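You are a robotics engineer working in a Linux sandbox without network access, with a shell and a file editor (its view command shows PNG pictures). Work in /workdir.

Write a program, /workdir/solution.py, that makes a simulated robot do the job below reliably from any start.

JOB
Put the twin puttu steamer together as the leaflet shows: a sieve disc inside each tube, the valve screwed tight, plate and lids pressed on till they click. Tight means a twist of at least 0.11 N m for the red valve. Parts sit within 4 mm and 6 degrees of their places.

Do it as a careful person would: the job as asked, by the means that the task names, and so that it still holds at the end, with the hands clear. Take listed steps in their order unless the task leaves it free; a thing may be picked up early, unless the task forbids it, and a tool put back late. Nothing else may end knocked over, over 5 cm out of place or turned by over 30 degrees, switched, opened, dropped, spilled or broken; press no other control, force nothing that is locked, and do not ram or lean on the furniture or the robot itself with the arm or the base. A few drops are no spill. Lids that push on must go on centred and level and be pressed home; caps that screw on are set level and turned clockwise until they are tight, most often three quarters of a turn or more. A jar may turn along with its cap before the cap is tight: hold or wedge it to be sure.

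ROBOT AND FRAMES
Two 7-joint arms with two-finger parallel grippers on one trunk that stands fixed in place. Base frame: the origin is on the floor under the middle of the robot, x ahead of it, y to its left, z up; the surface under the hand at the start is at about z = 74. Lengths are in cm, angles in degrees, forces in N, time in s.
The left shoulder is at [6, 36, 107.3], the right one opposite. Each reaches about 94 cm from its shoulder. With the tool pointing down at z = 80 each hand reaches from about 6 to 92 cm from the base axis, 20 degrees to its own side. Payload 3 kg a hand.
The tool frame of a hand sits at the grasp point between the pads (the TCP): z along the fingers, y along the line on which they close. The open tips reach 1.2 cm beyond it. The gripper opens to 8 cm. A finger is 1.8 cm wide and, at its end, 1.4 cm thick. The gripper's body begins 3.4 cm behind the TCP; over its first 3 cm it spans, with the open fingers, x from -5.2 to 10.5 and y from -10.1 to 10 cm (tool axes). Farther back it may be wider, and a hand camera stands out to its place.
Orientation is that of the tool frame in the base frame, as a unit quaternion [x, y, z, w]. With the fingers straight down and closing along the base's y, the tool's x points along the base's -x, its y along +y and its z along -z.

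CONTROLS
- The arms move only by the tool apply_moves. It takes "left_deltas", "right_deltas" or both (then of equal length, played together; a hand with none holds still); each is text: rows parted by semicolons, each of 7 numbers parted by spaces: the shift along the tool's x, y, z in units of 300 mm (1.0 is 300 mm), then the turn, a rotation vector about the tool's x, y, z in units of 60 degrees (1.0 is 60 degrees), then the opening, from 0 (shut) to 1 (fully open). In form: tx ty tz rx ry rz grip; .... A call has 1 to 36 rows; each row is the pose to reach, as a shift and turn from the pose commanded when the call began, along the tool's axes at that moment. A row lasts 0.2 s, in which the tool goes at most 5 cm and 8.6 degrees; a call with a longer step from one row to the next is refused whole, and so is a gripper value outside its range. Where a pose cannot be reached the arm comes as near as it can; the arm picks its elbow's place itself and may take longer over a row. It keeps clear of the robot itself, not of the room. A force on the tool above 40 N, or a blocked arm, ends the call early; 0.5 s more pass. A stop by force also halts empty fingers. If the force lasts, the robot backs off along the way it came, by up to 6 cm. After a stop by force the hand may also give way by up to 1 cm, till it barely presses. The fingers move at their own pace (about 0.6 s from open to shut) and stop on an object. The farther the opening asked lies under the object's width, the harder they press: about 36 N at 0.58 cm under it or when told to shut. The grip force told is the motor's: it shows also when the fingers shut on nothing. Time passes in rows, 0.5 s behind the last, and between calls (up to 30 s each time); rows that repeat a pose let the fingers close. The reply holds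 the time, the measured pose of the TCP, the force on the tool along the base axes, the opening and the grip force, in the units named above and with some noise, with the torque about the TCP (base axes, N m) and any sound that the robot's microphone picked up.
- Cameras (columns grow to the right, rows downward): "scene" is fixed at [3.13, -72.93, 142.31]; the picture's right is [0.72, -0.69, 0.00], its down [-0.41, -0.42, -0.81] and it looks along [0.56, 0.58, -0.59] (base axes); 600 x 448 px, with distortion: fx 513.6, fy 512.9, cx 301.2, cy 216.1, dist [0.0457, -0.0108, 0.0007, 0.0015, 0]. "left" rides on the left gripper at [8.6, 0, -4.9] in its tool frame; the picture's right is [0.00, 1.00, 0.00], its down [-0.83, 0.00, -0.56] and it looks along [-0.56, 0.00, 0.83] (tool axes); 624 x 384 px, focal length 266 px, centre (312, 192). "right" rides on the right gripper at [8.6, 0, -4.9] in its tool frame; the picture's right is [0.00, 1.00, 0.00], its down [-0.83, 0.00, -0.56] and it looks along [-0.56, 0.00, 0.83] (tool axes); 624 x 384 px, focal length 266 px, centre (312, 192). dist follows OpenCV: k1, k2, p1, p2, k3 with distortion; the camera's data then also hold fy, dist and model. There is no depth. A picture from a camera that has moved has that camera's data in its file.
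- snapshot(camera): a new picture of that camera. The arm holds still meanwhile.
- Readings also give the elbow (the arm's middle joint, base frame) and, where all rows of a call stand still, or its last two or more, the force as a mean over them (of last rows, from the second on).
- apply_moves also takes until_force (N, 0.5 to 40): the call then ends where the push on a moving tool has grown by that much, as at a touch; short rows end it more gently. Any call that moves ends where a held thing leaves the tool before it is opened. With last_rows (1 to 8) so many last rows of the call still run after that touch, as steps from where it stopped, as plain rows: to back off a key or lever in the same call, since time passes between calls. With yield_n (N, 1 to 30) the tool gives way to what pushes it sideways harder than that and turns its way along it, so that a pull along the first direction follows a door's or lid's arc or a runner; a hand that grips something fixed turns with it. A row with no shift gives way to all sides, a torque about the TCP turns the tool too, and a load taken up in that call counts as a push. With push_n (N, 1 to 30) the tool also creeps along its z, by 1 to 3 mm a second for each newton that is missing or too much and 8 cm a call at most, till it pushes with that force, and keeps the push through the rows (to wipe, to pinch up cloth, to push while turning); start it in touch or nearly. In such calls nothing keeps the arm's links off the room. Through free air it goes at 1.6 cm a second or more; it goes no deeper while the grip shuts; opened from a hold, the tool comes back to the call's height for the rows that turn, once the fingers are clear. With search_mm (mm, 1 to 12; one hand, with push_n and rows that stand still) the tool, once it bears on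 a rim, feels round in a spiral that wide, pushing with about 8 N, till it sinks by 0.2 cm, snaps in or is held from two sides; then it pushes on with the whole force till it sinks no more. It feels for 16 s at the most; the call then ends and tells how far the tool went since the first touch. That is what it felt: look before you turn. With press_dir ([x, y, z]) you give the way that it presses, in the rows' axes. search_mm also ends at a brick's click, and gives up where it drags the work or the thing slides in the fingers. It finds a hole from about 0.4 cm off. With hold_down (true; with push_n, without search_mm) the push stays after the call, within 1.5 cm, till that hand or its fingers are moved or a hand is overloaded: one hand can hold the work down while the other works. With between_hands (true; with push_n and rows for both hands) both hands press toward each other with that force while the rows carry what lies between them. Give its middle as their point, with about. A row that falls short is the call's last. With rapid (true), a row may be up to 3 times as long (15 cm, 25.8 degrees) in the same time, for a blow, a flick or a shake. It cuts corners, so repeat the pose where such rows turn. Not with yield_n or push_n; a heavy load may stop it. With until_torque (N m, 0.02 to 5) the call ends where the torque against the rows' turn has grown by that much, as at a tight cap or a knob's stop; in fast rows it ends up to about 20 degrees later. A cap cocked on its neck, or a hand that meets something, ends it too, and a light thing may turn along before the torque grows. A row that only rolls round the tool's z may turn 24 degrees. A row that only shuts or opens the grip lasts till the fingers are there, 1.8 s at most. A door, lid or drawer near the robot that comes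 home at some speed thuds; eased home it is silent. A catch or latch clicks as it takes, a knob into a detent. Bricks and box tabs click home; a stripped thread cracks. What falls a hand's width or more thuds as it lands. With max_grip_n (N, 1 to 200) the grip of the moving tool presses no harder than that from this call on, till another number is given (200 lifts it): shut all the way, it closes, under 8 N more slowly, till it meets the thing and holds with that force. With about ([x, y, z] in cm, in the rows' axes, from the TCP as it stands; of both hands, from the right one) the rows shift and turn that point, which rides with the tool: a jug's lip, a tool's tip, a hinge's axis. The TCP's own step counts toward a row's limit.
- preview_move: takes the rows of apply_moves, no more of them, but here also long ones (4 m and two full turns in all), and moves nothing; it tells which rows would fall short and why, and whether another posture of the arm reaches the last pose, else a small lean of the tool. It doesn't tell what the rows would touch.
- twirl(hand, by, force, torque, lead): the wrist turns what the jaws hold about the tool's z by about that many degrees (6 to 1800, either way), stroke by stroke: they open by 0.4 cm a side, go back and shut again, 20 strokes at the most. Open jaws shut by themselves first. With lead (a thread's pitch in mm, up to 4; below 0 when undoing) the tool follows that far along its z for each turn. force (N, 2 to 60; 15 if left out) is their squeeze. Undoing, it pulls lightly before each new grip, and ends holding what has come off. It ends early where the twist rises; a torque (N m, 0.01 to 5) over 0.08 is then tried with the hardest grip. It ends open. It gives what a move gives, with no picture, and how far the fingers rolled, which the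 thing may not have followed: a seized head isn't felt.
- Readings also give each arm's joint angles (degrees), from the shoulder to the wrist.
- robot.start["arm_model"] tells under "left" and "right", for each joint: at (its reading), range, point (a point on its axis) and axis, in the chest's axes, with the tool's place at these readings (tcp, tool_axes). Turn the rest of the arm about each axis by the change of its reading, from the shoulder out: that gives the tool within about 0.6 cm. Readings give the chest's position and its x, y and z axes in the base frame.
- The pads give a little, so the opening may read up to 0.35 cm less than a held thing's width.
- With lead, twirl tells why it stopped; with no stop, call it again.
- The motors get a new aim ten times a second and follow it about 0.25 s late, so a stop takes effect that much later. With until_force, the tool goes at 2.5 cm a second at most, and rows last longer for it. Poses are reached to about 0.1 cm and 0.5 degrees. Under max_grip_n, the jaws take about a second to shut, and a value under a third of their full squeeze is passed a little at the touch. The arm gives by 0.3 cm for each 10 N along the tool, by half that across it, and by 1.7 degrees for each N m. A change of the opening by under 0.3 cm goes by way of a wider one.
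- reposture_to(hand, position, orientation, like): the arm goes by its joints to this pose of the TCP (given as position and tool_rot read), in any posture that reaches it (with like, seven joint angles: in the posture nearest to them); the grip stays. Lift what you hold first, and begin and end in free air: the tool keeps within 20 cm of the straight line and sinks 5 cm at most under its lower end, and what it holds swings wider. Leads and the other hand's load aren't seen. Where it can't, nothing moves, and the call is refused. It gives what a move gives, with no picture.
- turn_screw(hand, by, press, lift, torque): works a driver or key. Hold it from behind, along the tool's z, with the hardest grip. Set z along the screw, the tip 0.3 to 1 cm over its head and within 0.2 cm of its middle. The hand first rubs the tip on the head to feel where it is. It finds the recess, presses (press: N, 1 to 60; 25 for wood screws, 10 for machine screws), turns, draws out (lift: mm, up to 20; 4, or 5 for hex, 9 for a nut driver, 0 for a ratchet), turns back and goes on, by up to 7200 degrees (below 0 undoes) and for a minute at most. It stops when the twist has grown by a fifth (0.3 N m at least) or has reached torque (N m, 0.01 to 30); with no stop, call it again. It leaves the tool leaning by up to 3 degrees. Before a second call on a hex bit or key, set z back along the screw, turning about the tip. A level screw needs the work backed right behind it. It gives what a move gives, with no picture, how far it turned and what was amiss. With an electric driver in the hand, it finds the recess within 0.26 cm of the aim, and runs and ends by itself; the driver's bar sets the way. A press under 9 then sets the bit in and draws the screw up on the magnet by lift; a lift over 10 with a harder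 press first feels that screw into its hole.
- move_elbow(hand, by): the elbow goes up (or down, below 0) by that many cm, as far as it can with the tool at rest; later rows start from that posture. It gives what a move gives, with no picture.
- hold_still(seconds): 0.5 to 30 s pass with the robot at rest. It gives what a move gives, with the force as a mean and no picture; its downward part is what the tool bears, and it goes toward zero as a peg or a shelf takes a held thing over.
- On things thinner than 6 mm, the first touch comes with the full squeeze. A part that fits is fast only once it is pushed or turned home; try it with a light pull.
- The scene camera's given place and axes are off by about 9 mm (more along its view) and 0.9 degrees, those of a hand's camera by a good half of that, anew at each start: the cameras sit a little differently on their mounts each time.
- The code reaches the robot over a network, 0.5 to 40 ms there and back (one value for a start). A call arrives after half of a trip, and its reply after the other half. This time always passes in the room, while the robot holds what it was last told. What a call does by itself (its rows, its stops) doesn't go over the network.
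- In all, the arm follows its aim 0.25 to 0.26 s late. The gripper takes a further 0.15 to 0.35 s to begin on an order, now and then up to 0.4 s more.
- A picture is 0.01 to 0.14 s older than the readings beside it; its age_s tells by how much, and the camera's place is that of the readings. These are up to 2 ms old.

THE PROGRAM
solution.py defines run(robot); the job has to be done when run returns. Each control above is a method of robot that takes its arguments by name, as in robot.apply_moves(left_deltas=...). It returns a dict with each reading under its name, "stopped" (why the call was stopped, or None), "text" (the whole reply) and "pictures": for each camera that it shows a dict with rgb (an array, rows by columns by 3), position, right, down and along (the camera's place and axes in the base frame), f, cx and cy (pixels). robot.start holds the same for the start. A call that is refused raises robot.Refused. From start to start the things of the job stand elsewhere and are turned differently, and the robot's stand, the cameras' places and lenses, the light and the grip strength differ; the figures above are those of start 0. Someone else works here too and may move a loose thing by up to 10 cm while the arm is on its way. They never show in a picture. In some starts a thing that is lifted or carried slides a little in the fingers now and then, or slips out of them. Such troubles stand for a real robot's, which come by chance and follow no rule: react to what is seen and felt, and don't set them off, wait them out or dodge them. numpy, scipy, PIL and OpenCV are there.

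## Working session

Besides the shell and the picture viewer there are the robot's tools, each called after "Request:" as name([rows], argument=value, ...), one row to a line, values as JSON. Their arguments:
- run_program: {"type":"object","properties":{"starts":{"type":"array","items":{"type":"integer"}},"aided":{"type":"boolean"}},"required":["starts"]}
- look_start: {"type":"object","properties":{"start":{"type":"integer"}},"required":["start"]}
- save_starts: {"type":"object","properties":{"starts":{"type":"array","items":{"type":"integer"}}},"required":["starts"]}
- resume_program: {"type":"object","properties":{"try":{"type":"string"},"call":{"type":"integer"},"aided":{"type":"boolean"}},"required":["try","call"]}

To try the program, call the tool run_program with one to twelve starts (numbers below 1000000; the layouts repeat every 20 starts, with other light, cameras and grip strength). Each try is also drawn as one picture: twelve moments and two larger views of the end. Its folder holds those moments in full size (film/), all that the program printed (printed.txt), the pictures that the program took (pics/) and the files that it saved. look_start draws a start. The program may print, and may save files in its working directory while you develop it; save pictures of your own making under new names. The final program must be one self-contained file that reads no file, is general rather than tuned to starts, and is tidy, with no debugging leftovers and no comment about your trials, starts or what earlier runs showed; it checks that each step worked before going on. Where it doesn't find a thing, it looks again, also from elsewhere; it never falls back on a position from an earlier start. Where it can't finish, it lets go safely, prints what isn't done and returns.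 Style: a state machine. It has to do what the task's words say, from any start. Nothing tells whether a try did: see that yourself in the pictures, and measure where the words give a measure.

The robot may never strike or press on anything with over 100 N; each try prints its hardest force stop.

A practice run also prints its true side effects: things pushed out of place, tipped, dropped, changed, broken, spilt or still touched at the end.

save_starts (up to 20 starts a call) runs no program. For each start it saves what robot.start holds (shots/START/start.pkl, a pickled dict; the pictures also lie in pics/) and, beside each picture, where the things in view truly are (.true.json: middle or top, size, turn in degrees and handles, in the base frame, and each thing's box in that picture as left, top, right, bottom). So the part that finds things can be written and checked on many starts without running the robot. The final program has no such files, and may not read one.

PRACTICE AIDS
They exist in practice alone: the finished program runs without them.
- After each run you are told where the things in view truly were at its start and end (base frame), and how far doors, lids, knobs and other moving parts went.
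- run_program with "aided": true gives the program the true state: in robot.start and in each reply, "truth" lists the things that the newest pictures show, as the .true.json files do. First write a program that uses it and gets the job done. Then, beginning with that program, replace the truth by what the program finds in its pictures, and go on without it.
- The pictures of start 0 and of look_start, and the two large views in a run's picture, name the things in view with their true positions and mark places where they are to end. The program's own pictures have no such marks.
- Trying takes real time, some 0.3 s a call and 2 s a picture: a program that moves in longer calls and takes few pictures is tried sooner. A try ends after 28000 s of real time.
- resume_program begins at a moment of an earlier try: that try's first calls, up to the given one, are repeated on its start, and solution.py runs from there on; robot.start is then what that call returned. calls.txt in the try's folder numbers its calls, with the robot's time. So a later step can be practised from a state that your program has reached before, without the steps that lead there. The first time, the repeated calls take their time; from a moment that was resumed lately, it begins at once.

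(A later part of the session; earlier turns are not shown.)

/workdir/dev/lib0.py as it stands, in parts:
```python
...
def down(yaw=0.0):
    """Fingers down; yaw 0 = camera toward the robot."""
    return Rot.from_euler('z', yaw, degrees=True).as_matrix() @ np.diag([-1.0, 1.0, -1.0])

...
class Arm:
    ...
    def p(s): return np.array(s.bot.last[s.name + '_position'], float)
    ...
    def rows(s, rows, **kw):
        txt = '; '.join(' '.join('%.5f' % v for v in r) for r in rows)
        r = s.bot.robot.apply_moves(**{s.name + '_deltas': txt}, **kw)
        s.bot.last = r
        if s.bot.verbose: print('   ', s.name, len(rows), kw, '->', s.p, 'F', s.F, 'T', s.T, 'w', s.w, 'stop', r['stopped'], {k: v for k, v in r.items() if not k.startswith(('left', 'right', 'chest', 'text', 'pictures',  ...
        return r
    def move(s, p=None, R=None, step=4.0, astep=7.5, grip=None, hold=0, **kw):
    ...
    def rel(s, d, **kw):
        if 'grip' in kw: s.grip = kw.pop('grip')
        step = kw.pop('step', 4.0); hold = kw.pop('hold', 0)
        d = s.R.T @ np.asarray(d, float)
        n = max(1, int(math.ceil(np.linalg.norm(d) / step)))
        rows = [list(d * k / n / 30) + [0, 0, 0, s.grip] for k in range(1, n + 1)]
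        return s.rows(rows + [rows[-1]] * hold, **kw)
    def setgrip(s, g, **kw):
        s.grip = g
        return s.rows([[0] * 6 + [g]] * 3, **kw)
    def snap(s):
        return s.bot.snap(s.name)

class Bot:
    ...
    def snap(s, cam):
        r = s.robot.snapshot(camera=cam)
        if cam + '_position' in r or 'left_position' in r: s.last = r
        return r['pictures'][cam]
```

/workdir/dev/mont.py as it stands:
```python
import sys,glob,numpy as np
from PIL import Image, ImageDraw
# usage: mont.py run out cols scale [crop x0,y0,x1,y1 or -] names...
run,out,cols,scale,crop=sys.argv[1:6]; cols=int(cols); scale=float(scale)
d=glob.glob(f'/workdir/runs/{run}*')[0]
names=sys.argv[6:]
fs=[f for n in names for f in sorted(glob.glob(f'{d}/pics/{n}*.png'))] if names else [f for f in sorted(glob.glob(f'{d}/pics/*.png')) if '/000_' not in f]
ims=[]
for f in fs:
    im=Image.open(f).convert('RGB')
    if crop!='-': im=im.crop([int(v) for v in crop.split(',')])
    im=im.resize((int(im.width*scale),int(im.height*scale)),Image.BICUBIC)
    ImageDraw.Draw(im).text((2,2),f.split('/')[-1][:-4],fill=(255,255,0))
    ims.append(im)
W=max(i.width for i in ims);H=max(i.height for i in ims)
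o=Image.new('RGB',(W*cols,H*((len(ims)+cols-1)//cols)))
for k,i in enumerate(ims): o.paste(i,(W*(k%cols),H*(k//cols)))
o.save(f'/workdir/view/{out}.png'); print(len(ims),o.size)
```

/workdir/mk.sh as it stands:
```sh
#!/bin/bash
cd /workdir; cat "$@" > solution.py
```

Request:
run_program(starts=[0], aided=true)

```text
start 0: the program ran to its end; ended at 238 s after 177 calls; force stops 6, the hardest at 50 N; side effects: none; picture: runs/004_start0/film.png
truly, at the start (base frame, cm): puttu pot middle [57.9, -3.6, 78.7], turned 176.0 degrees; orange gasket middle [69.8, -27.9, 74.8], turned -90.0 degrees; sieve disc middle [71.7, 38.9, 75.8], turned -94.0 degrees; puttu tube middle [50.4, -22.9, 80.7], turned -106.0 degrees; sieve disc middle [57.6, 38.2, 75.8], turned 147.0 degrees; puttu tube middle [67.6, -48.1, 80.7], turned -107.0 degrees; socket plate middle [61.4, 20.7, 75.8], turned -63.0 degrees; red valve middle [39.7, 10.1, 75.3], turned 168.0 degrees; tube lid middle [49.6, -35.8, 75.5], turned 179.0 degrees; tube lid middle [52.7, -51.5, 75.5], turned 128.0 degrees; leaflet middle [87.0, -6.3, 87.3], turned -90.0 degrees
truly, at the end (base frame, cm): puttu pot middle [57.9, -3.6, 78.7], turned 176.0 degrees; orange gasket middle [57.7, -19.8, 80.3], turned -29.0 degrees; sieve disc middle [71.7, 38.9, 75.8], turned -94.0 degrees; puttu tube middle [50.4, -22.9, 80.8], turned -106.0 degrees; sieve disc middle [57.8, 38.2, 75.8], turned 149.0 degrees; puttu tube middle [67.7, -48.3, 80.7], turned -106.0 degrees; socket plate middle [61.5, 20.7, 75.8], turned -63.0 degrees; red valve middle [39.8, 10.0, 75.3], turned 168.0 degrees; tube lid middle [49.6, -35.8, 75.5], turned 179.0 degrees; tube lid middle [52.8, -51.6, 75.5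], turned 131.0 degrees; leaflet middle [87.0, -6.3, 87.3], turned -90.0 degrees
128.0, 'tilt': 0, 'foot_top_z': [95.2, 98.3]}]
right goto [ 52. -10. 103.] [ 52.02  -9.88 102.92] [14.6, -0.5, 14.9, 125.5, 0.1, 55.1, 29.2]
left goto [ 52.    -4.87 105.34] [ 52.66  -3.85 106.08] [37.5, 4.4, -5.2, 124.7, 80.3, 46.2, -115.3]
right goto [ 52.   -11.29 102.53] [ 52.05 -11.2  102.44] [12.9, -4.3, 6.9, 135.9, 55.4, 48.1, -18.8]
right goto [ 52. -10. 103.] [ 52.66 -11.06 103.88] [12.9, -2.8, 13.9, 127.7, 6.9, 52.0, 23.5]
right goto [ 52.7 -51.5  77.8] [ 52.73 -51.58  77.89] [-10.7, 25.0, -6.5, 136.9, 8.7, 18.7, -24.9]
right goto [ 67.6 -48.1  88.5] [ 67.57 -48.02  88.6 ] [-5.2, 27.1, -6.3, 109.9, 4.3, 43.2, -14.0]
right goto [ 67.6 -48.1  85.5] [ 67.55 -48.17  85.54] [-5.4, 30.4, -6.0, 109.8, 4.8, 40.1, -14.1]
puttu tube width 5.41 36.1
weight [0.4, 0.3, -0.7] [-0.04, 0.02, -0.02] [-0.3, -0.5, -0.3] [{'name': 'puttu tube', 'centre': [50.4, -22.9, 80.7], 'size': [5.5, 5.5, 13.5], 'yaw': -106.0, 'tilt': 0, 'foot_top_z': [74.0, 87.5]}, {'name': 'puttu tube', 'centre': [67.8, -48.0, 93.6], 'size': [5.5, 5.5, 13.5], 'yaw': -106.0, 'tilt': 0, 'foot_top_z': [86.8, 100.4]}]
right goto [ 52. -10. 103.] [ 51.82  -9.92 103.02] [18.2, -0.9, 11.5, 126.0, 0.1, 55.0, 29.4]
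left goto [ 52.    -1.87 101.33] [ 52.18  -1.59 101.48] [34.5, 6.5, -4.1, 128.1, 83.9, 47.1, -123.1]
right goto [ 52.   -13.86 101.6 ] [ 51.9  -13.84 101.43] [15.7, -4.8, 1.1, 137.8, 55.3, 48.6, -21.9]
right goto [ 52. -10. 103.] [ 52.23 -10.15 103.31] [17.4, -1.3, 11.4, 126.2, 1.7, 53.9, 28.0]
right goto [ 67.6 -48.1  86.5] [ 67.76 -48.06  86.34] [-6.1, 29.7, -5.3, 109.5, 4.3, 41.1, -13.9]
right goto [ 69.8  -35.45  78.9 ] [ 69.86 -35.45  78.93] [2.0, 39.4, -1.6, 105.8, 1.8, 35.0, -0.6]
right goto [ 69.8  -35.45  75.9 ] [ 69.78 -35.39  75.89] [2.0, 43.1, -1.4, 104.8, 1.9, 32.3, -0.6]
orange gasket width 1.23 36.1
weight [-0.1, 0.8, -0.8] [-0.01, -0.01, -0.02] [0.0, -0.1, -0.3] [{'name': 'orange gasket', 'centre': [69.8, -28.0, 97.1], 'size': [16.4, 16.4, 1.5], 'yaw': -89.0, 'tilt': 0, 'foot_top_z': [96.3, 97.8]}]
right goto [ 52. -10. 103.] [ 51.97  -9.96 103.01] [18.6, -0.8, 10.9, 125.8, -0.1, 54.9, 29.8]
left goto [ 52.    16.63 106.3 ] [ 51.93  16.59 106.34] [21.6, -8.2, -13.9, 137.4, 64.5, 62.6, -120.8]
right goto [52.   -8.89 97.95] [51.96 -8.81 97.93] [16.3, 1.7, 7.4, 135.7, 60.7, 42.0, -23.3]
right goto [ 52. -10. 103.] [ 52.01  -9.89 103.03] [18.5, -0.8, 11.0, 125.9, 0.4, 54.5, 29.4]
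right goto [ 69.8  -35.45  76.9 ] [ 69.79 -35.39  76.87] [1.4, 41.8, -0.9, 105.4, 1.0, 32.6, -0.3]
```

```bash
cd /workdir; cut -c1-330 runs/004*/printed.txt | grep -v goto; python3 dev/mont.py 004 m 6 0.75 112,0,512,384
```

```text
sieve disc width 1.49 36.2
weight [0.5, 0.4, 0.2] [0.0, -0.01, -0.03] [-0.2, -0.2, -0.2] [{'name': 'sieve disc', 'centre': [71.7, 38.9, 75.8], 'size': [4.4, 4.4, 3.6], 'yaw': -94.0, 'tilt': 0, 'foot_top_z': [74.0, 77.6]}, {'name': 'sieve disc', 'centre': [57.6, 38.3, 97.1], 'size': [4.4, 4.4, 3.6], 'yaw': 148.0, 'tilt': 0, 'foot_top_z': [95.3, 98.9]}]
red valve width 2.48 36.1
weight [0.2, -0.4, -0.2] [-0.01, -0.02, -0.04] [0.2, 0.2, 0.7] [{'name': 'red valve', 'centre': [39.7, 10.1, 97.2], 'size': [2.6, 2.6, 2.6], 'yaw': 167.0, 'tilt': 1, 'foot_top_z': [95.9, 98.5]}]
socket plate width 6.04 35.6
weight [0.3, 0.2, -2.2] [0.06, 0.03, -0.05] [-0.1, -0.4, 0.1] [{'name': 'socket plate', 'centre': [61.6, 20.6, 96.4], 'size': [16.4, 16.4, 3.6], 'yaw': -63.0, 'tilt': 0, 'foot_top_z': [94.5, 98.2]}]
tube lid width 1.99 36.3
weight [0.6, 0.5, -0.4] [-0.01, 0.0, -0.01] [0.4, 0.8, 0.3] [{'name': 'tube lid', 'centre': [49.6, -35.8, 75.5], 'size': [6.0, 6.0, 3.1], 'yaw': 179.0, 'tilt': 0, 'foot_top_z': [74.0, 77.1]}, {'name': 'tube lid', 'centre': [52.4, -51.6, 96.8], 'size': [6.0, 6.0, 3.1], 'yaw': 128.0, 'tilt': 0, 'foot_top_z': [95.2, 98.3]}]
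puttu tube width 5.41 36.1
weight [0.4, 0.3, -0.7] [-0.04, 0.02, -0.02] [-0.3, -0.5, -0.3] [{'name': 'puttu tube', 'centre': [50.4, -22.9, 80.7], 'size': [5.5, 5.5, 13.5], 'yaw': -106.0, 'tilt': 0, 'foot_top_z': [74.0, 87.5]}, {'name': 'puttu tube', 'centre': [67.8, -48.0, 93.6], 'size': [5.5, 5.5, 13.5], 'yaw': -106.0, 'tilt': 0, 'foot_top_z': [86.8, 100
orange gasket width 1.23 36.1
weight [-0.1, 0.8, -0.8] [-0.01, -0.01, -0.02] [0.0, -0.1, -0.3] [{'name': 'orange gasket', 'centre': [69.8, -28.0, 97.1], 'size': [16.4, 16.4, 1.5], 'yaw': -89.0, 'tilt': 0, 'foot_top_z': [96.3, 97.8]}]
24 (1800, 1152)
```

View /workdir/view/m.png

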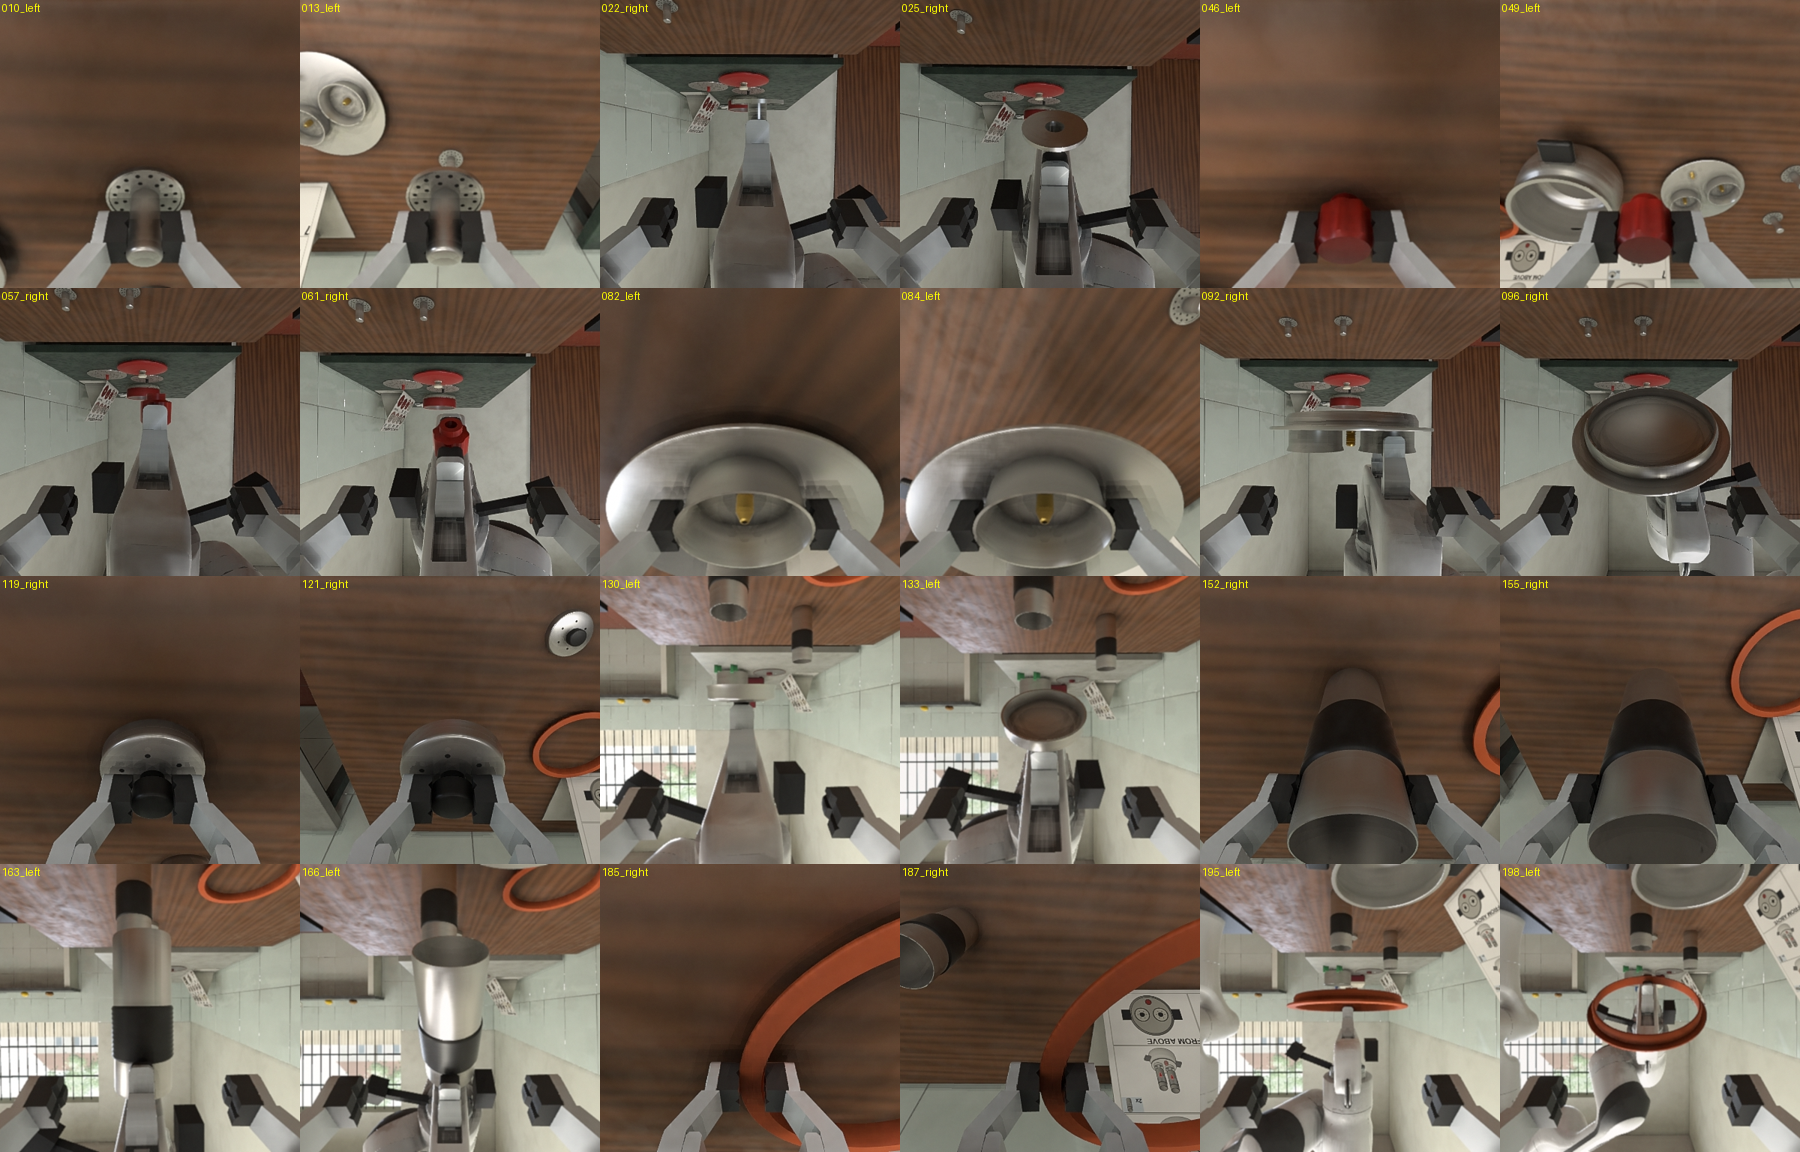

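```bash
cd /workdir; python3 - <<'EOF'
from PIL import Image
import glob
d='runs/004_start0/pics/'
L=[('022_right',(262,100,362,200)),('025_right',(262,120,362,220)),('057_right',(270,110,370,210)),('061_right',(262,140,362,240)),('092_right',(200,130,430,360)),('096_right',(197,100,427,330)),('130_left',(240,110,360,230)),('195_left',(210,100,410,300))]
o=Image.new('RGB',(1800,900))
for k,(n,c) in enumerate(L):
    o.paste(Image.open(d+n+'.png').crop(c).resize((450,450),Image.BICUBIC).rotate(180),(450*(k%4),450*(k//4)))
o.save('view/m.png')
EOF
tail -12 runs/004*/calls.txt; ls runs/004*/film; grep -n -i "force\|stop" runs/004*/calls.txt | head
```

```text
166 223.4 s apply_moves
167 224.3 s apply_moves
168 224.3 s snapshot
169 226.1 s apply_moves
170 227.0 s apply_moves
171 228.3 s apply_moves
172 230.4 s apply_moves
173 232.3 s apply_moves
174 233.2 s apply_moves
175 234.3 s apply_moves
176 235.9 s apply_moves
177 237.8 s apply_moves
00_0s.png
01_18s.png
02_34s.png
03_51s.png
04_69s.png
05_88s.png
06_100s.png
07_122s.png
08_145s.png
09_174s.png
10_205s.png
11_238s.png
```

View /workdir/view/m.png

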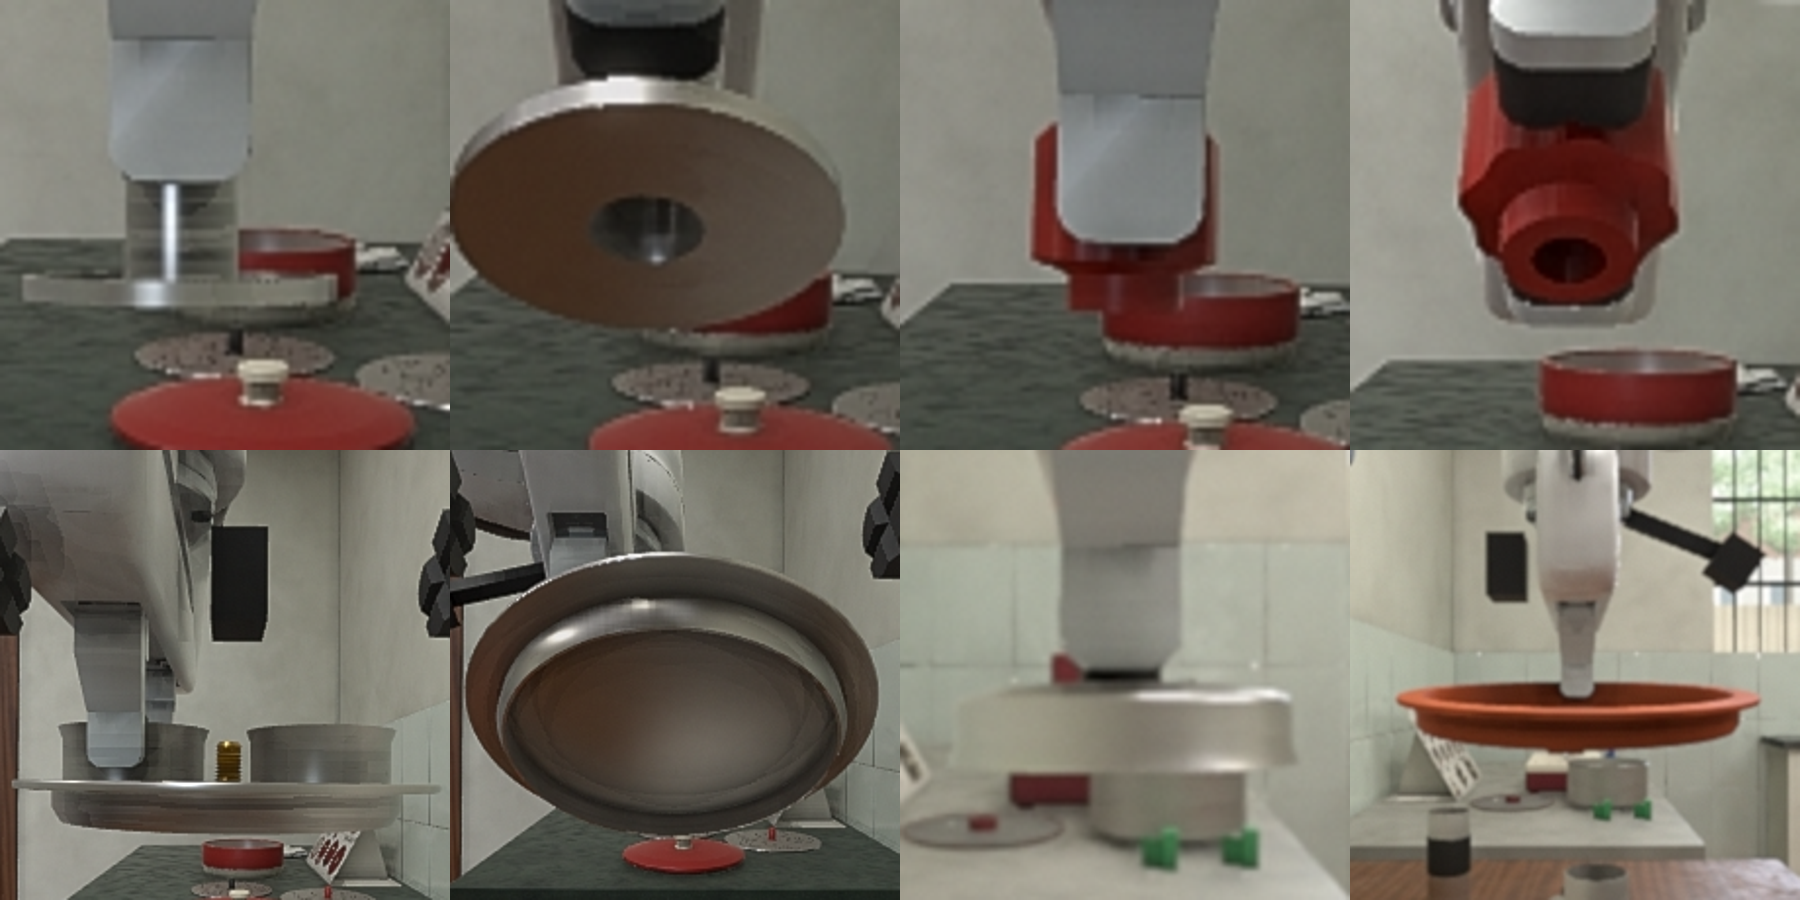

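View /workdir/runs/004_start0/film.png

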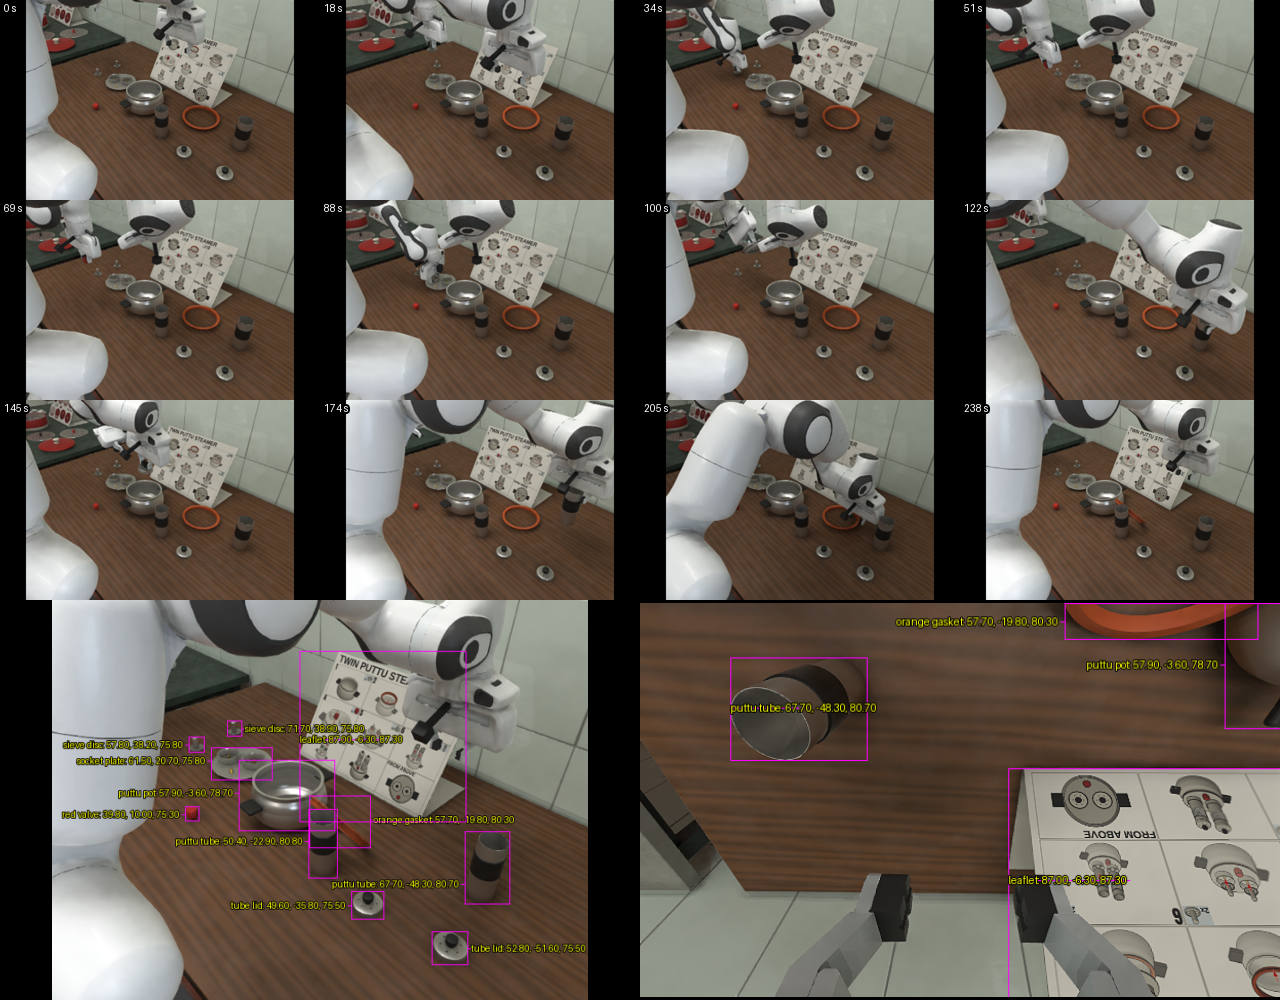

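```bash
cd /workdir; cat > dev/aid.py <<'EOF'
class Aid:
    def __init__(s, robot):
        s.b = Bot(robot); s.b.verbose = False; s.robot = robot
        s.L, s.R = s.b.L, s.b.Rr
        s.T = robot.start.get('truth', [])
    def truth(s, name, cam=None):
        if cam: s.b.snap(cam); s.T = s.b.last['truth']
        return [t for t in s.T if t['name'] == name]
    def say(s, a, tag):
        r = s.b.last
        extra = [l for l in r['text'].split('\n') if not l.startswith(('left_', 'right_', 'chest', 'time'))]
        print('%-14s t=%.1f' % (tag, r['time']), a.name, a.p, 'F', a.F, 'T', a.T, 'w', a.w, r['stopped'], extra, {k: v for k, v in r.items() if not k.startswith(('left', 'right', 'chest', 'text', 'pictures', 'truth', 'stopped', 'time'))})
    def goto(s, a, p, R=None, n=2, **k):
        R = a.R if R is None else R
        a.move(p, R, hold=2, **k)
        for i in range(n):
            e = np.asarray(p) - a.p
            if np.linalg.norm(e) < 0.03: break
            a.move(p, R, hold=1)
        print('   goto err', np.round(a.p - p, 2), np.round(Rot.from_matrix(a.R @ R.T).as_rotvec(degrees=True), 2))
    def pick(s, a, p, yaw, g, h=98):
        a.move([a.p[0], a.p[1], max(h, a.p[2])])
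        a.move([p[0], p[1], h], down(yaw), grip=g)
        s.goto(a, np.array(p) + [0, 0, 2.5], down(yaw), n=0); s.goto(a, np.array(p, float), down(yaw))
        a.setgrip(0); s.say(a, 'gripped')
        a.move([p[0], p[1], h])
    def over(s, a, p, yaw, h=98):
        a.move([p[0], p[1], h], down(yaw))
        s.goto(a, np.array(p, float), down(yaw))
    def lower(s, a, d, f=4):
        a.rel([0, 0, -d], until_force=f, step=.2); s.say(a, 'lowered')
    def push(s, a, f, n=8, **k):
        a.rows([[0] * 6 + [a.grip]] * n, push_n=f, **k); s.say(a, 'push %g' % f)
    def show(s, a, name):
        print('   truth', [(t['centre'], t['yaw'], t['tilt'], t['foot_top_z']) for t in s.truth(name, a.name)])
def uv(yaw):
    y = np.radians(yaw); return np.array([np.cos(y), np.sin(y), 0]), np.array([-np.sin(y), np.cos(y), 0])
EOF
cat > dev/e4.py <<'EOF'
def run(robot):
    s = Aid(robot); L, R = s.L, s.R
    T0 = list(s.T)
    get = lambda n: [t for t in T0 if t['name'] == n]
    pot = get('puttu pot')[0]; P = np.array(pot['centre']); P[2] = 0
    g = get('orange gasket')[0]['centre']
    s.pick(R, [g[0], g[1] - 7.58, 75.4], 0, .4)
    s.over(R, P + [0, -7.58, 85.8], 0)
    R.snap()
    s.lower(R, 3); s.show(R, 'orange gasket')
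    R.setgrip(.35); s.say(R, 'open'); s.show(R, 'orange gasket')
    R.move(R.p + [0, 0, 12]); s.show(R, 'orange gasket')
    R.move([50, -35, 105])
    pl = get('socket plate')[0]; u, v = uv(pl['yaw']); c = np.array(pl['centre']); c[2] = 77.0
    s.pick(L, c - u * 3.85, pl['yaw'], 1)
    s.show(L, 'socket plate')
    u, v = uv(pot['yaw'] - 180)
    s.over(L, P - u * 3.85 + [0, 0, 87.6], pot['yaw'] - 180)
    s.show(L, 'socket plate')
    s.lower(L, 3); s.show(L, 'socket plate')
    for f in (8, 15, 22, 30):
        s.push(L, f); s.show(L, 'socket plate')
    L.setgrip(1); L.move(L.p + [0, 0, 10]); s.show(L, 'socket plate'); s.show(L, 'puttu pot'); s.show(L, 'orange gasket')
EOF
./mk.sh dev/lib0.py dev/aid.py dev/e4.py
```

```text
(no output)
```

Request:
run_program(starts=[0], aided=true)

```text
start 0: the program ran to its end; ended at 55 s after 49 calls; force stops 0; side effects: none; picture: runs/005_start0/film.png
truly, at the start (base frame, cm): puttu pot middle [57.9, -3.6, 78.7], turned 176.0 degrees; orange gasket middle [69.8, -27.9, 74.8], turned -90.0 degrees; sieve disc middle [71.7, 38.9, 75.8], turned -94.0 degrees; puttu tube middle [50.4, -22.9, 80.7], turned -106.0 degrees; sieve disc middle [57.6, 38.2, 75.8], turned 147.0 degrees; puttu tube middle [67.6, -48.1, 80.7], turned -107.0 degrees; socket plate middle [61.4, 20.7, 75.8], turned -63.0 degrees; red valve middle [39.7, 10.1, 75.3], turned 168.0 degrees; tube lid middle [49.6, -35.8, 75.5], turned 179.0 degrees; tube lid middle [52.7, -51.5, 75.5], turned 128.0 degrees; leaflet middle [87.0, -6.3, 87.3], turned -90.0 degrees
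truly, at the end (base frame, cm): puttu pot middle [58.0, -3.6, 78.7], turned 176.0 degrees; orange gasket middle [58.0, -3.7, 83.0], turned -89.0 degrees; puttu tube middle [50.4, -22.9, 80.7], turned -106.0 degrees; sieve disc middle [57.6, 38.2, 75.8], turned 147.0 degrees; puttu tube middle [67.4, -49.0, 80.7], turned -107.0 degrees; socket plate middle [58.0, -3.6, 84.4], turned -4.0 degrees; red valve middle [39.7, 10.1, 75.3], turned 168.0 degrees; tube lid middle [49.6, -35.8, 75.5], turned 179.0 degrees; tube lid middle [52.7, -51.5, 75.5], turned 128.0 degrees; leaflet middle [87.0, -6.3, 87.3], turned -90.0 degrees
s was asked; the commanded pose now lies on the row's line, as far along as the tool got"] {}
   truth [([57.9, -3.6, 83.6], -89.0, 4, [82.2, 84.9])]
open           t=20.2 right [ 57.92 -11.1   84.74] F [-0.2  0.   1.2] T [0.02 0.01 0.  ] w 2.8 None ["right joints allow a turn about the tool's z of: [130.0, -270.0]"] {}
   truth [([57.9, -3.6, 83.0], -89.0, 0, [82.3, 83.8])]
   truth [([57.9, -3.6, 83.0], -89.0, 0, [82.3, 83.8])]
   goto err [ 0.03  0.23 -0.03] [0.22 0.14 0.33]
   goto err [ 0.04 -0.02 -0.03] [-0.18 -0.29 -0.09]
gripped        t=33.0 left [59.65 24.1  76.96] F [0.7 0.8 3. ] T [ 0.24 -0.11 -0.01] w 6.05 None ["left joints allow a turn about the tool's z of: [200.0, -210.0]"] {}
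   truth [([61.5, 20.6, 96.9], -63.0, 0, [95.0, 98.7])]
   goto err [ 0.09  0.05 -0.03] [-0.12 -0.23 -0.24]
   truth [([58.0, -3.6, 86.4], -5.0, 0, [84.5, 88.3])]
lowered        t=43.1 left [54.08 -3.28 85.73] F [0.7 0.2 0. ] T [ 0.05 -0.01 -0.02] w 6.05 stopped in row 12 (left hand): the force on the tool changed by as much as was asked; the commanded pose now lies on the row's line, as far along as the tool got ["left joints allow a turn about the tool's z of: [280.0, -120.0]", "stopped in row 12 (left hand): the force on the tool changed by as much as was asked; the commanded pose now lies on the row's line, as far along as the tool got"] {}
   truth [([57.9, -3.6, 84.5], -5.0, 0, [82.7, 86.3])]
push 8         t=45.3 left [54.08 -3.34 85.68] F [-1.6  1.1  6.4] T [0.03 0.03 0.04] w 6.02 None ["left joints allow a turn about the tool's z of: [280.0, -120.0]"] {}
   truth [([57.9, -3.6, 84.5], -4.0, 0, [82.7, 86.3])]
push 15        t=47.4 left [54.1  -3.36 85.66] F [-4.8  3.2 12.2] T [0.1  0.01 0.15] w 6.02 None ["left joints allow a turn about the tool's z of: [280.0, -120.0]"] {}
   truth [([58.0, -3.6, 84.5], -4.0, 0, [82.7, 86.4])]
push 22        t=49.6 left [54.09 -3.35 85.57] F [-6.6  5.3 20.5] T [0.1  0.01 0.11] w 6.05 None ["left joints allow a turn about the tool's z of: [280.0, -120.0]", 'heard: snap'] {'heard': 'snap'}
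   truth [([57.9, -3.6, 84.4], -4.0, 0, [82.6, 86.3])]
push 30        t=51.8 left [54.13 -3.38 85.57] F [-9.7  8.2 27.6] T [0.15 0.   0.11] w 6.05 None ["left joints allow a turn about the tool's z of: [280.0, -120.0]"] {}
   truth [([58.0, -3.7, 84.4], -4.0, 0, [82.6, 86.3])]
   truth [([58.0, -3.6, 84.4], -4.0, 0, [82.6, 86.2])]
   truth [([58.0, -3.6, 78.7], 176.0, 0, [74.0, 83.5])]
   truth [([58.0, -3.7, 83.0], -89.0, 0, [82.3, 83.8])]
```

```bash
cd /workdir; cat runs/005*/printed.txt | head -24;  tail -1 runs/005*/calls.txt
```

```text
   goto err [ 0.23 -0.36 -0.09] [-0.11 -0.34 -0.46]
   goto err [0.02 0.05 0.02] [-0.23  0.    0.  ]
gripped        t=9.4 right [ 69.76 -35.4   75.42] F [-1.1  0.4  0.9] T [ 0.06  0.   -0.01] w 1.23 None ["right joints allow a turn about the tool's z of: [150.0, -240.0]"] {}
   goto err [-0.04 -0.05 -0.02] [ 0.11  0.23 -0.11]
lowered        t=18.8 right [ 57.93 -11.11  84.74] F [ 0.1 -0.5  1. ] T [0.12 0.03 0.  ] w 1.22 stopped in row 8 (right hand): the force on the tool changed by as much as was asked; the commanded pose now lies on the row's line, as far along as the tool got ["right joints allow a turn about the tool's z of: [130.0, -270.0]", "stopped in row 8 (right hand): the force on the tool changed by as much as was asked; the commanded pose now lies on the row's line, as far along as the tool got"] {}
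   truth [([57.9, -3.6, 83.6], -89.0, 4, [82.2, 84.9])]
open           t=20.2 right [ 57.92 -11.1   84.74] F [-0.2  0.   1.2] T [0.02 0.01 0.  ] w 2.8 None ["right joints allow a turn about the tool's z of: [130.0, -270.0]"] {}
   truth [([57.9, -3.6, 83.0], -89.0, 0, [82.3, 83.8])]
   truth [([57.9, -3.6, 83.0], -89.0, 0, [82.3, 83.8])]
   goto err [ 0.03  0.23 -0.03] [0.22 0.14 0.33]
   goto err [ 0.04 -0.02 -0.03] [-0.18 -0.29 -0.09]
gripped        t=33.0 left [59.65 24.1  76.96] F [0.7 0.8 3. ] T [ 0.24 -0.11 -0.01] w 6.05 None ["left joints allow a turn about the tool's z of: [200.0, -210.0]"] {}
   truth [([61.5, 20.6, 96.9], -63.0, 0, [95.0, 98.7])]
   goto err [ 0.09  0.05 -0.03] [-0.12 -0.23 -0.24]
   truth [([58.0, -3.6, 86.4], -5.0, 0, [84.5, 88.3])]
lowered        t=43.1 left [54.08 -3.28 85.73] F [0.7 0.2 0. ] T [ 0.05 -0.01 -0.02] w 6.05 stopped in row 12 (left hand): the force on the tool changed by as much as was asked; the commanded pose now lies on the row's line, as far along as the tool got ["left joints allow a turn about the tool's z of: [280.0, -120.0]", "stopped in row 12 (left hand): the force on the tool changed by as much as was asked; the commanded pose now lies on the row's line, as far along as the tool got"] {}
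   truth [([57.9, -3.6, 84.5], -5.0, 0, [82.7, 86.3])]
push 8         t=45.3 left [54.08 -3.34 85.68] F [-1.6  1.1  6.4] T [0.03 0.03 0.04] w 6.02 None ["left joints allow a turn about the tool's z of: [280.0, -120.0]"] {}
   truth [([57.9, -3.6, 84.5], -4.0, 0, [82.7, 86.3])]
push 15        t=47.4 left [54.1  -3.36 85.66] F [-4.8  3.2 12.2] T [0.1  0.01 0.15] w 6.02 None ["left joints allow a turn about the tool's z of: [280.0, -120.0]"] {}
   truth [([58.0, -3.6, 84.5], -4.0, 0, [82.7, 86.4])]
push 22        t=49.6 left [54.09 -3.35 85.57] F [-6.6  5.3 20.5] T [0.1  0.01 0.11] w 6.05 None ["left joints allow a turn about the tool's z of: [280.0, -120.0]", 'heard: snap'] {'heard': 'snap'}
   truth [([57.9, -3.6, 84.4], -4.0, 0, [82.6, 86.3])]
push 30        t=51.8 left [54.13 -3.38 85.57] F [-9.7  8.2 27.6] T [0.15 0.   0.11] w 6.05 None ["left joints allow a turn about the tool's z of: [280.0, -120.0]"] {}
49 55.4 s snapshot
```

```bash
cd /workdir; sed -i "s/if not l.startswith(('left_', 'right_', 'chest', 'time'))/if not l.startswith(('left', 'right', 'chest', 'time', 'stopped'))/; s/print('%-14s t=%.1f' % (tag, r\['time'\]), a.name, a.p, 'F', a.F, 'T', a.T, 'w', a.w, r\['stopped'\]/print('%-10s t=%.1f W=%.0f' % (tag, r['time'], time.time() % 10000), a.name, a.p, 'F', a.F, 'T', a.T, 'w', a.w, (r['stopped'] or '')[:90]/" dev/aid.py; cat > dev/e5.py <<'EOF'
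def run(robot):
    s = Aid(robot); L, R = s.L, s.R
    P = np.array([58.0, -3.62, 0]); u, v = uv(-4)
    s.pick(L, [39.7, 10.1, 75.9], 0, .6)
    s.show(L, 'red valve')
    N = P - v * 5.7
    s.over(L, N + [0, 0, 88.2], -4)
    s.show(L, 'red valve')
    s.lower(L, 3, 3); s.show(L, 'red valve')
    s.push(L, 8, search_mm=4); s.show(L, 'red valve')
    for i in range(2):
        s.b.last = robot.twirl(hand='left', by=360, force=15, torque=0.13, lead=1.5); s.say(L, 'twirl'); s.show(L, 'red valve'); s.show(L, 'puttu pot')
EOF
./mk.sh dev/lib0.py dev/aid.py dev/e5.py
```

```text
(no output)
```

Request:
resume_program(try="005_start0", call=49, aided=true)

```text
start 0: the program ran to its end; ended at 140 s after 24 calls; force stops 0; side effects: none; picture: runs/006_start0/film.png
truly, at the start (base frame, cm): puttu pot middle [57.9, -3.6, 78.7], turned 176.0 degrees; orange gasket middle [69.8, -27.9, 74.8], turned -90.0 degrees; sieve disc middle [71.7, 38.9, 75.8], turned -94.0 degrees; puttu tube middle [50.4, -22.9, 80.7], turned -106.0 degrees; sieve disc middle [57.6, 38.2, 75.8], turned 147.0 degrees; puttu tube middle [67.6, -48.1, 80.7], turned -107.0 degrees; socket plate middle [61.4, 20.7, 75.8], turned -63.0 degrees; red valve middle [39.7, 10.1, 75.3], turned 168.0 degrees; tube lid middle [49.6, -35.8, 75.5], turned 179.0 degrees; tube lid middle [52.7, -51.5, 75.5], turned 128.0 degrees; leaflet middle [87.0, -6.3, 87.3], turned -90.0 degrees
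truly, at the end (base frame, cm): puttu pot middle [58.5, -3.6, 78.7], turned 172.0 degrees; orange gasket middle [58.4, -3.6, 83.0], turned -94.0 degrees; sieve disc middle [71.7, 38.9, 75.8], turned -94.0 degrees; puttu tube middle [50.4, -22.9, 80.7], turned -106.0 degrees; sieve disc middle [57.6, 38.2, 75.8], turned 147.0 degrees; puttu tube middle [67.4, -49.0, 80.7], turned -107.0 degrees; socket plate middle [58.4, -3.5, 84.4], turned -10.0 degrees; red valve middle [57.4, -9.2, 85.6], turned 158.0 degrees; tube lid middle [49.6, -35.8, 75.5], turned 179.0 degrees; tube lid middle [52.7, -51.5, 75.5], turned 128.0 degrees; leaflet middle [87.0, -6.3, 87.3], turned -90.0 degrees
   goto err [-0.14  0.22  0.23] [0.   0.11 0.11]
   goto err [-0.07  0.03  0.06] [0.11 0.23 0.11]
gripped    t=64.3 W=5754 left [39.62 10.13 75.95] F [-0.4 -0.4  0. ] T [0.03 0.02 0.02] w 2.48  [] {}
   truth [([39.8, 10.0, 97.4], 167.0, 0, [96.1, 98.7])]
   goto err [-0.05 -0.09  0.06] [-0.34  0.01  0.33]
   truth [([57.7, -9.4, 87.6], 163.0, 0, [86.3, 88.9])]
lowered    t=74.3 W=5777 left [57.4  -9.38 86.48] F [ 0.4  0.4 -0.3] T [-0.09  0.06  0.06] w 2.48 stopped in row 12 (left hand): the force on the tool changed by as much as was asked; the  [] {}
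   truth [([57.5, -9.4, 85.8], 163.0, 0, [84.5, 87.1])]
push 8     t=91.5 W=5837 left [57.49 -9.32 86.44] F [-3.7 -1.1  8.8] T [ 0.04  0.04 -0.03] w 2.49  ['the left tool went since the first touch: [0.08, 0.08, -0.04]', 'heard: pop'] {'the left tool went since the first touch': [0.08, 0.08, -0.04], 'heard': 'pop'}
   truth [([57.6, -9.3, 85.8], 162.0, 0, [84.5, 87.1])]
twirl      t=111.1 W=5894 left [57.53 -9.24 86.36] F [-0.5  0.4  0.8] T [ 0.    0.   -0.01] w 3.85  ['heard: snap', 'fingers rolled: 360.0', 'strokes: 3'] {'heard': 'snap', 'fingers rolled': 360.0, 'strokes': 3}
   truth [([57.6, -9.2, 85.7], 159.0, 0, [84.4, 87.0])]
   truth [([58.5, -3.7, 78.7], 173.0, 0, [74.0, 83.5])]
twirl      t=140.4 W=5965 left [57.38 -9.23 86.21] F [ 1.4 -0.4  0. ] T [-0.04  0.02 -0.02] w 3.85  ['fingers rolled: 360.0', 'strokes: 3'] {'fingers rolled': 360.0, 'strokes': 3}
   truth [([57.4, -9.2, 85.6], 158.0, 0, [84.3, 86.9])]
   truth [([58.5, -3.6, 78.7], 172.0, 0, [74.0, 83.5])]
```

```bash
cd /workdir; ls runs; cat runs/006*/calls.txt | tail -22
```

```text
002_start0
003_start0
004_start0
005_start0
006_start0
52 59.8 s apply_moves
53 60.9 s apply_moves
54 61.8 s apply_moves
55 62.8 s apply_moves
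56 64.3 s apply_moves
57 66.0 s apply_moves
58 66.0 s snapshot
59 68.0 s apply_moves
60 69.5 s apply_moves
61 70.4 s apply_moves
62 71.3 s apply_moves
63 71.4 s snapshot
64 74.3 s apply_moves
65 74.3 s snapshot
66 91.5 s apply_moves
67 91.5 s snapshot
68 111.1 s twirl
69 111.1 s snapshot
70 111.2 s snapshot
71 140.4 s twirl
72 140.4 s snapshot
73 140.5 s snapshot
```

```bash
cd /workdir; cat > dev/e6.py <<'EOF'
def run(robot):
    s = Aid(robot); L, R = s.L, s.R
    print(L.q)
    for i in range(3):
        s.b.last = robot.twirl(hand='left', by=360, force=15, torque=0.14, lead=1.0); s.say(L, 'twirl'); s.show(L, 'red valve'); print(s.truth('puttu pot'), s.truth('socket plate'))
        if s.b.last.get('fingers rolled',360) < 350: break
EOF
./mk.sh dev/lib0.py dev/aid.py dev/e6.py
```

```text
(no output)
```

Request:
resume_program(try="006_start0", call=73, aided=true)

```text
start 0: the program ran to its end; ended at 179 s after 2 calls; force stops 0; side effects: none; picture: runs/007_start0/film.png
truly, at the start (base frame, cm): puttu pot middle [57.9, -3.6, 78.7], turned 176.0 degrees; orange gasket middle [69.8, -27.9, 74.8], turned -90.0 degrees; sieve disc middle [71.7, 38.9, 75.8], turned -94.0 degrees; puttu tube middle [50.4, -22.9, 80.7], turned -106.0 degrees; sieve disc middle [57.6, 38.2, 75.8], turned 147.0 degrees; puttu tube middle [67.6, -48.1, 80.7], turned -107.0 degrees; socket plate middle [61.4, 20.7, 75.8], turned -63.0 degrees; red valve middle [39.7, 10.1, 75.3], turned 168.0 degrees; tube lid middle [49.6, -35.8, 75.5], turned 179.0 degrees; tube lid middle [52.7, -51.5, 75.5], turned 128.0 degrees; leaflet middle [87.0, -6.3, 87.3], turned -90.0 degrees
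truly, at the end (base frame, cm): puttu pot middle [58.9, -4.1, 78.7], turned 161.0 degrees; orange gasket middle [58.9, -4.1, 83.0], turned -104.0 degrees; sieve disc middle [71.7, 38.9, 75.8], turned -94.0 degrees; puttu tube middle [50.4, -22.9, 80.7], turned -106.0 degrees; sieve disc middle [57.6, 38.2, 75.8], turned 147.0 degrees; puttu tube middle [67.4, -49.0, 80.7], turned -107.0 degrees; socket plate middle [58.9, -4.1, 84.4], turned -19.0 degrees; red valve middle [57.1, -9.5, 85.5], turned 160.0 degrees; tube lid middle [49.6, -35.8, 75.5], turned 179.0 degrees; tube lid middle [52.7, -51.5, 75.5], turned 128.0 degrees; leaflet middle [87.0, -6.3, 87.3], turned -90.0 degrees
[10.6, 45.6, 37.4, 93.4, -33.5, 52.4, -123.4]
twirl      t=179.0 W=6277 left [57.13 -9.48 86.09] F [-0.1  0.5 -0.2] T [-0.01 -0.02  0.04] w 3.82 the twist at the wrist rose to the torque asked for ['fingers rolled: 337.0', 'strokes: 4'] {'fingers rolled': 337.0, 'strokes': 4}
   truth [([57.1, -9.5, 85.5], 160.0, 0, [84.2, 86.8])]
[{'name': 'puttu pot', 'centre': [58.9, -4.1, 78.7], 'size': [24.4, 18.0, 9.5], 'yaw': 161.0, 'tilt': 0, 'foot_top_z': [74.0, 83.5]}] [{'name': 'socket plate', 'centre': [58.9, -4.1, 84.4], 'size': [16.4, 16.4, 3.6], 'yaw': -19.0, 'tilt': 0, 'foot_top_z': [82.6, 86.2]}]
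```

```bash
cd /workdir; python3 dev/mont.py 006 m 4 1.0 112,60,512,384 ; ls runs/007*/pics
```

```text
9 (1600, 972)
091_left.json
091_left.png
094_left.json
094_left.png
```

```bash
cd /workdir; cat > dev/e7.py <<'EOF'
def run(robot):
    s = Aid(robot); L, R = s.L, s.R
    def st(tag):
        T = s.b.last['truth']
        g = lambda n: [(t['centre'], t['yaw']) for t in T if t['name'] == n]
        x = L.R[:, 0]
        print(tag, 'yaw %.1f' % np.degrees(np.arctan2(-x[1], -x[0])), L.p, 'F', L.F, 'T', L.T, L.w, g('red valve'), g('puttu pot'), s.b.last.get('heard'), (s.b.last['stopped'] or '')[:60], 'W%.0f t%.1f' % (time.time() % 10000, s.b.last['time']))
    def roll(deg, step, hold=0, dz=0, **k):
        n = int(np.ceil(abs(deg) / step))
        rows = [[0, 0, dz * i / n / 30, 0, 0, deg * i / n / 60, L.grip] for i in range(1, n + 1)]
        L.rows(rows + rows[-1:] * hold, **k)
    L.grip = .55
    L.snap(); st('start')
    roll(-225, 22, 1); st('back')
    L.setgrip(0); st('grip')
    roll(240, 20, 3, dz=.067, until_torque=.1); st('fast')
    L.setgrip(.55); roll(-180, 22, 1); L.setgrip(0); st('regrip')
    for i in range(24):
        roll(5, 5, 4); st('step')
        if abs(L.T[2]) > 0.16: break
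        pot = [t for t in s.b.last['truth'] if t['name'] == 'puttu pot'][0]
        if pot['yaw'] < 166: break
    s.push(L, 20); st('push')
    for i in range(10):
        roll(3, 3, 4); st('step')
EOF
./mk.sh dev/lib0.py dev/aid.py dev/e7.py
```

```text
(no output)
```

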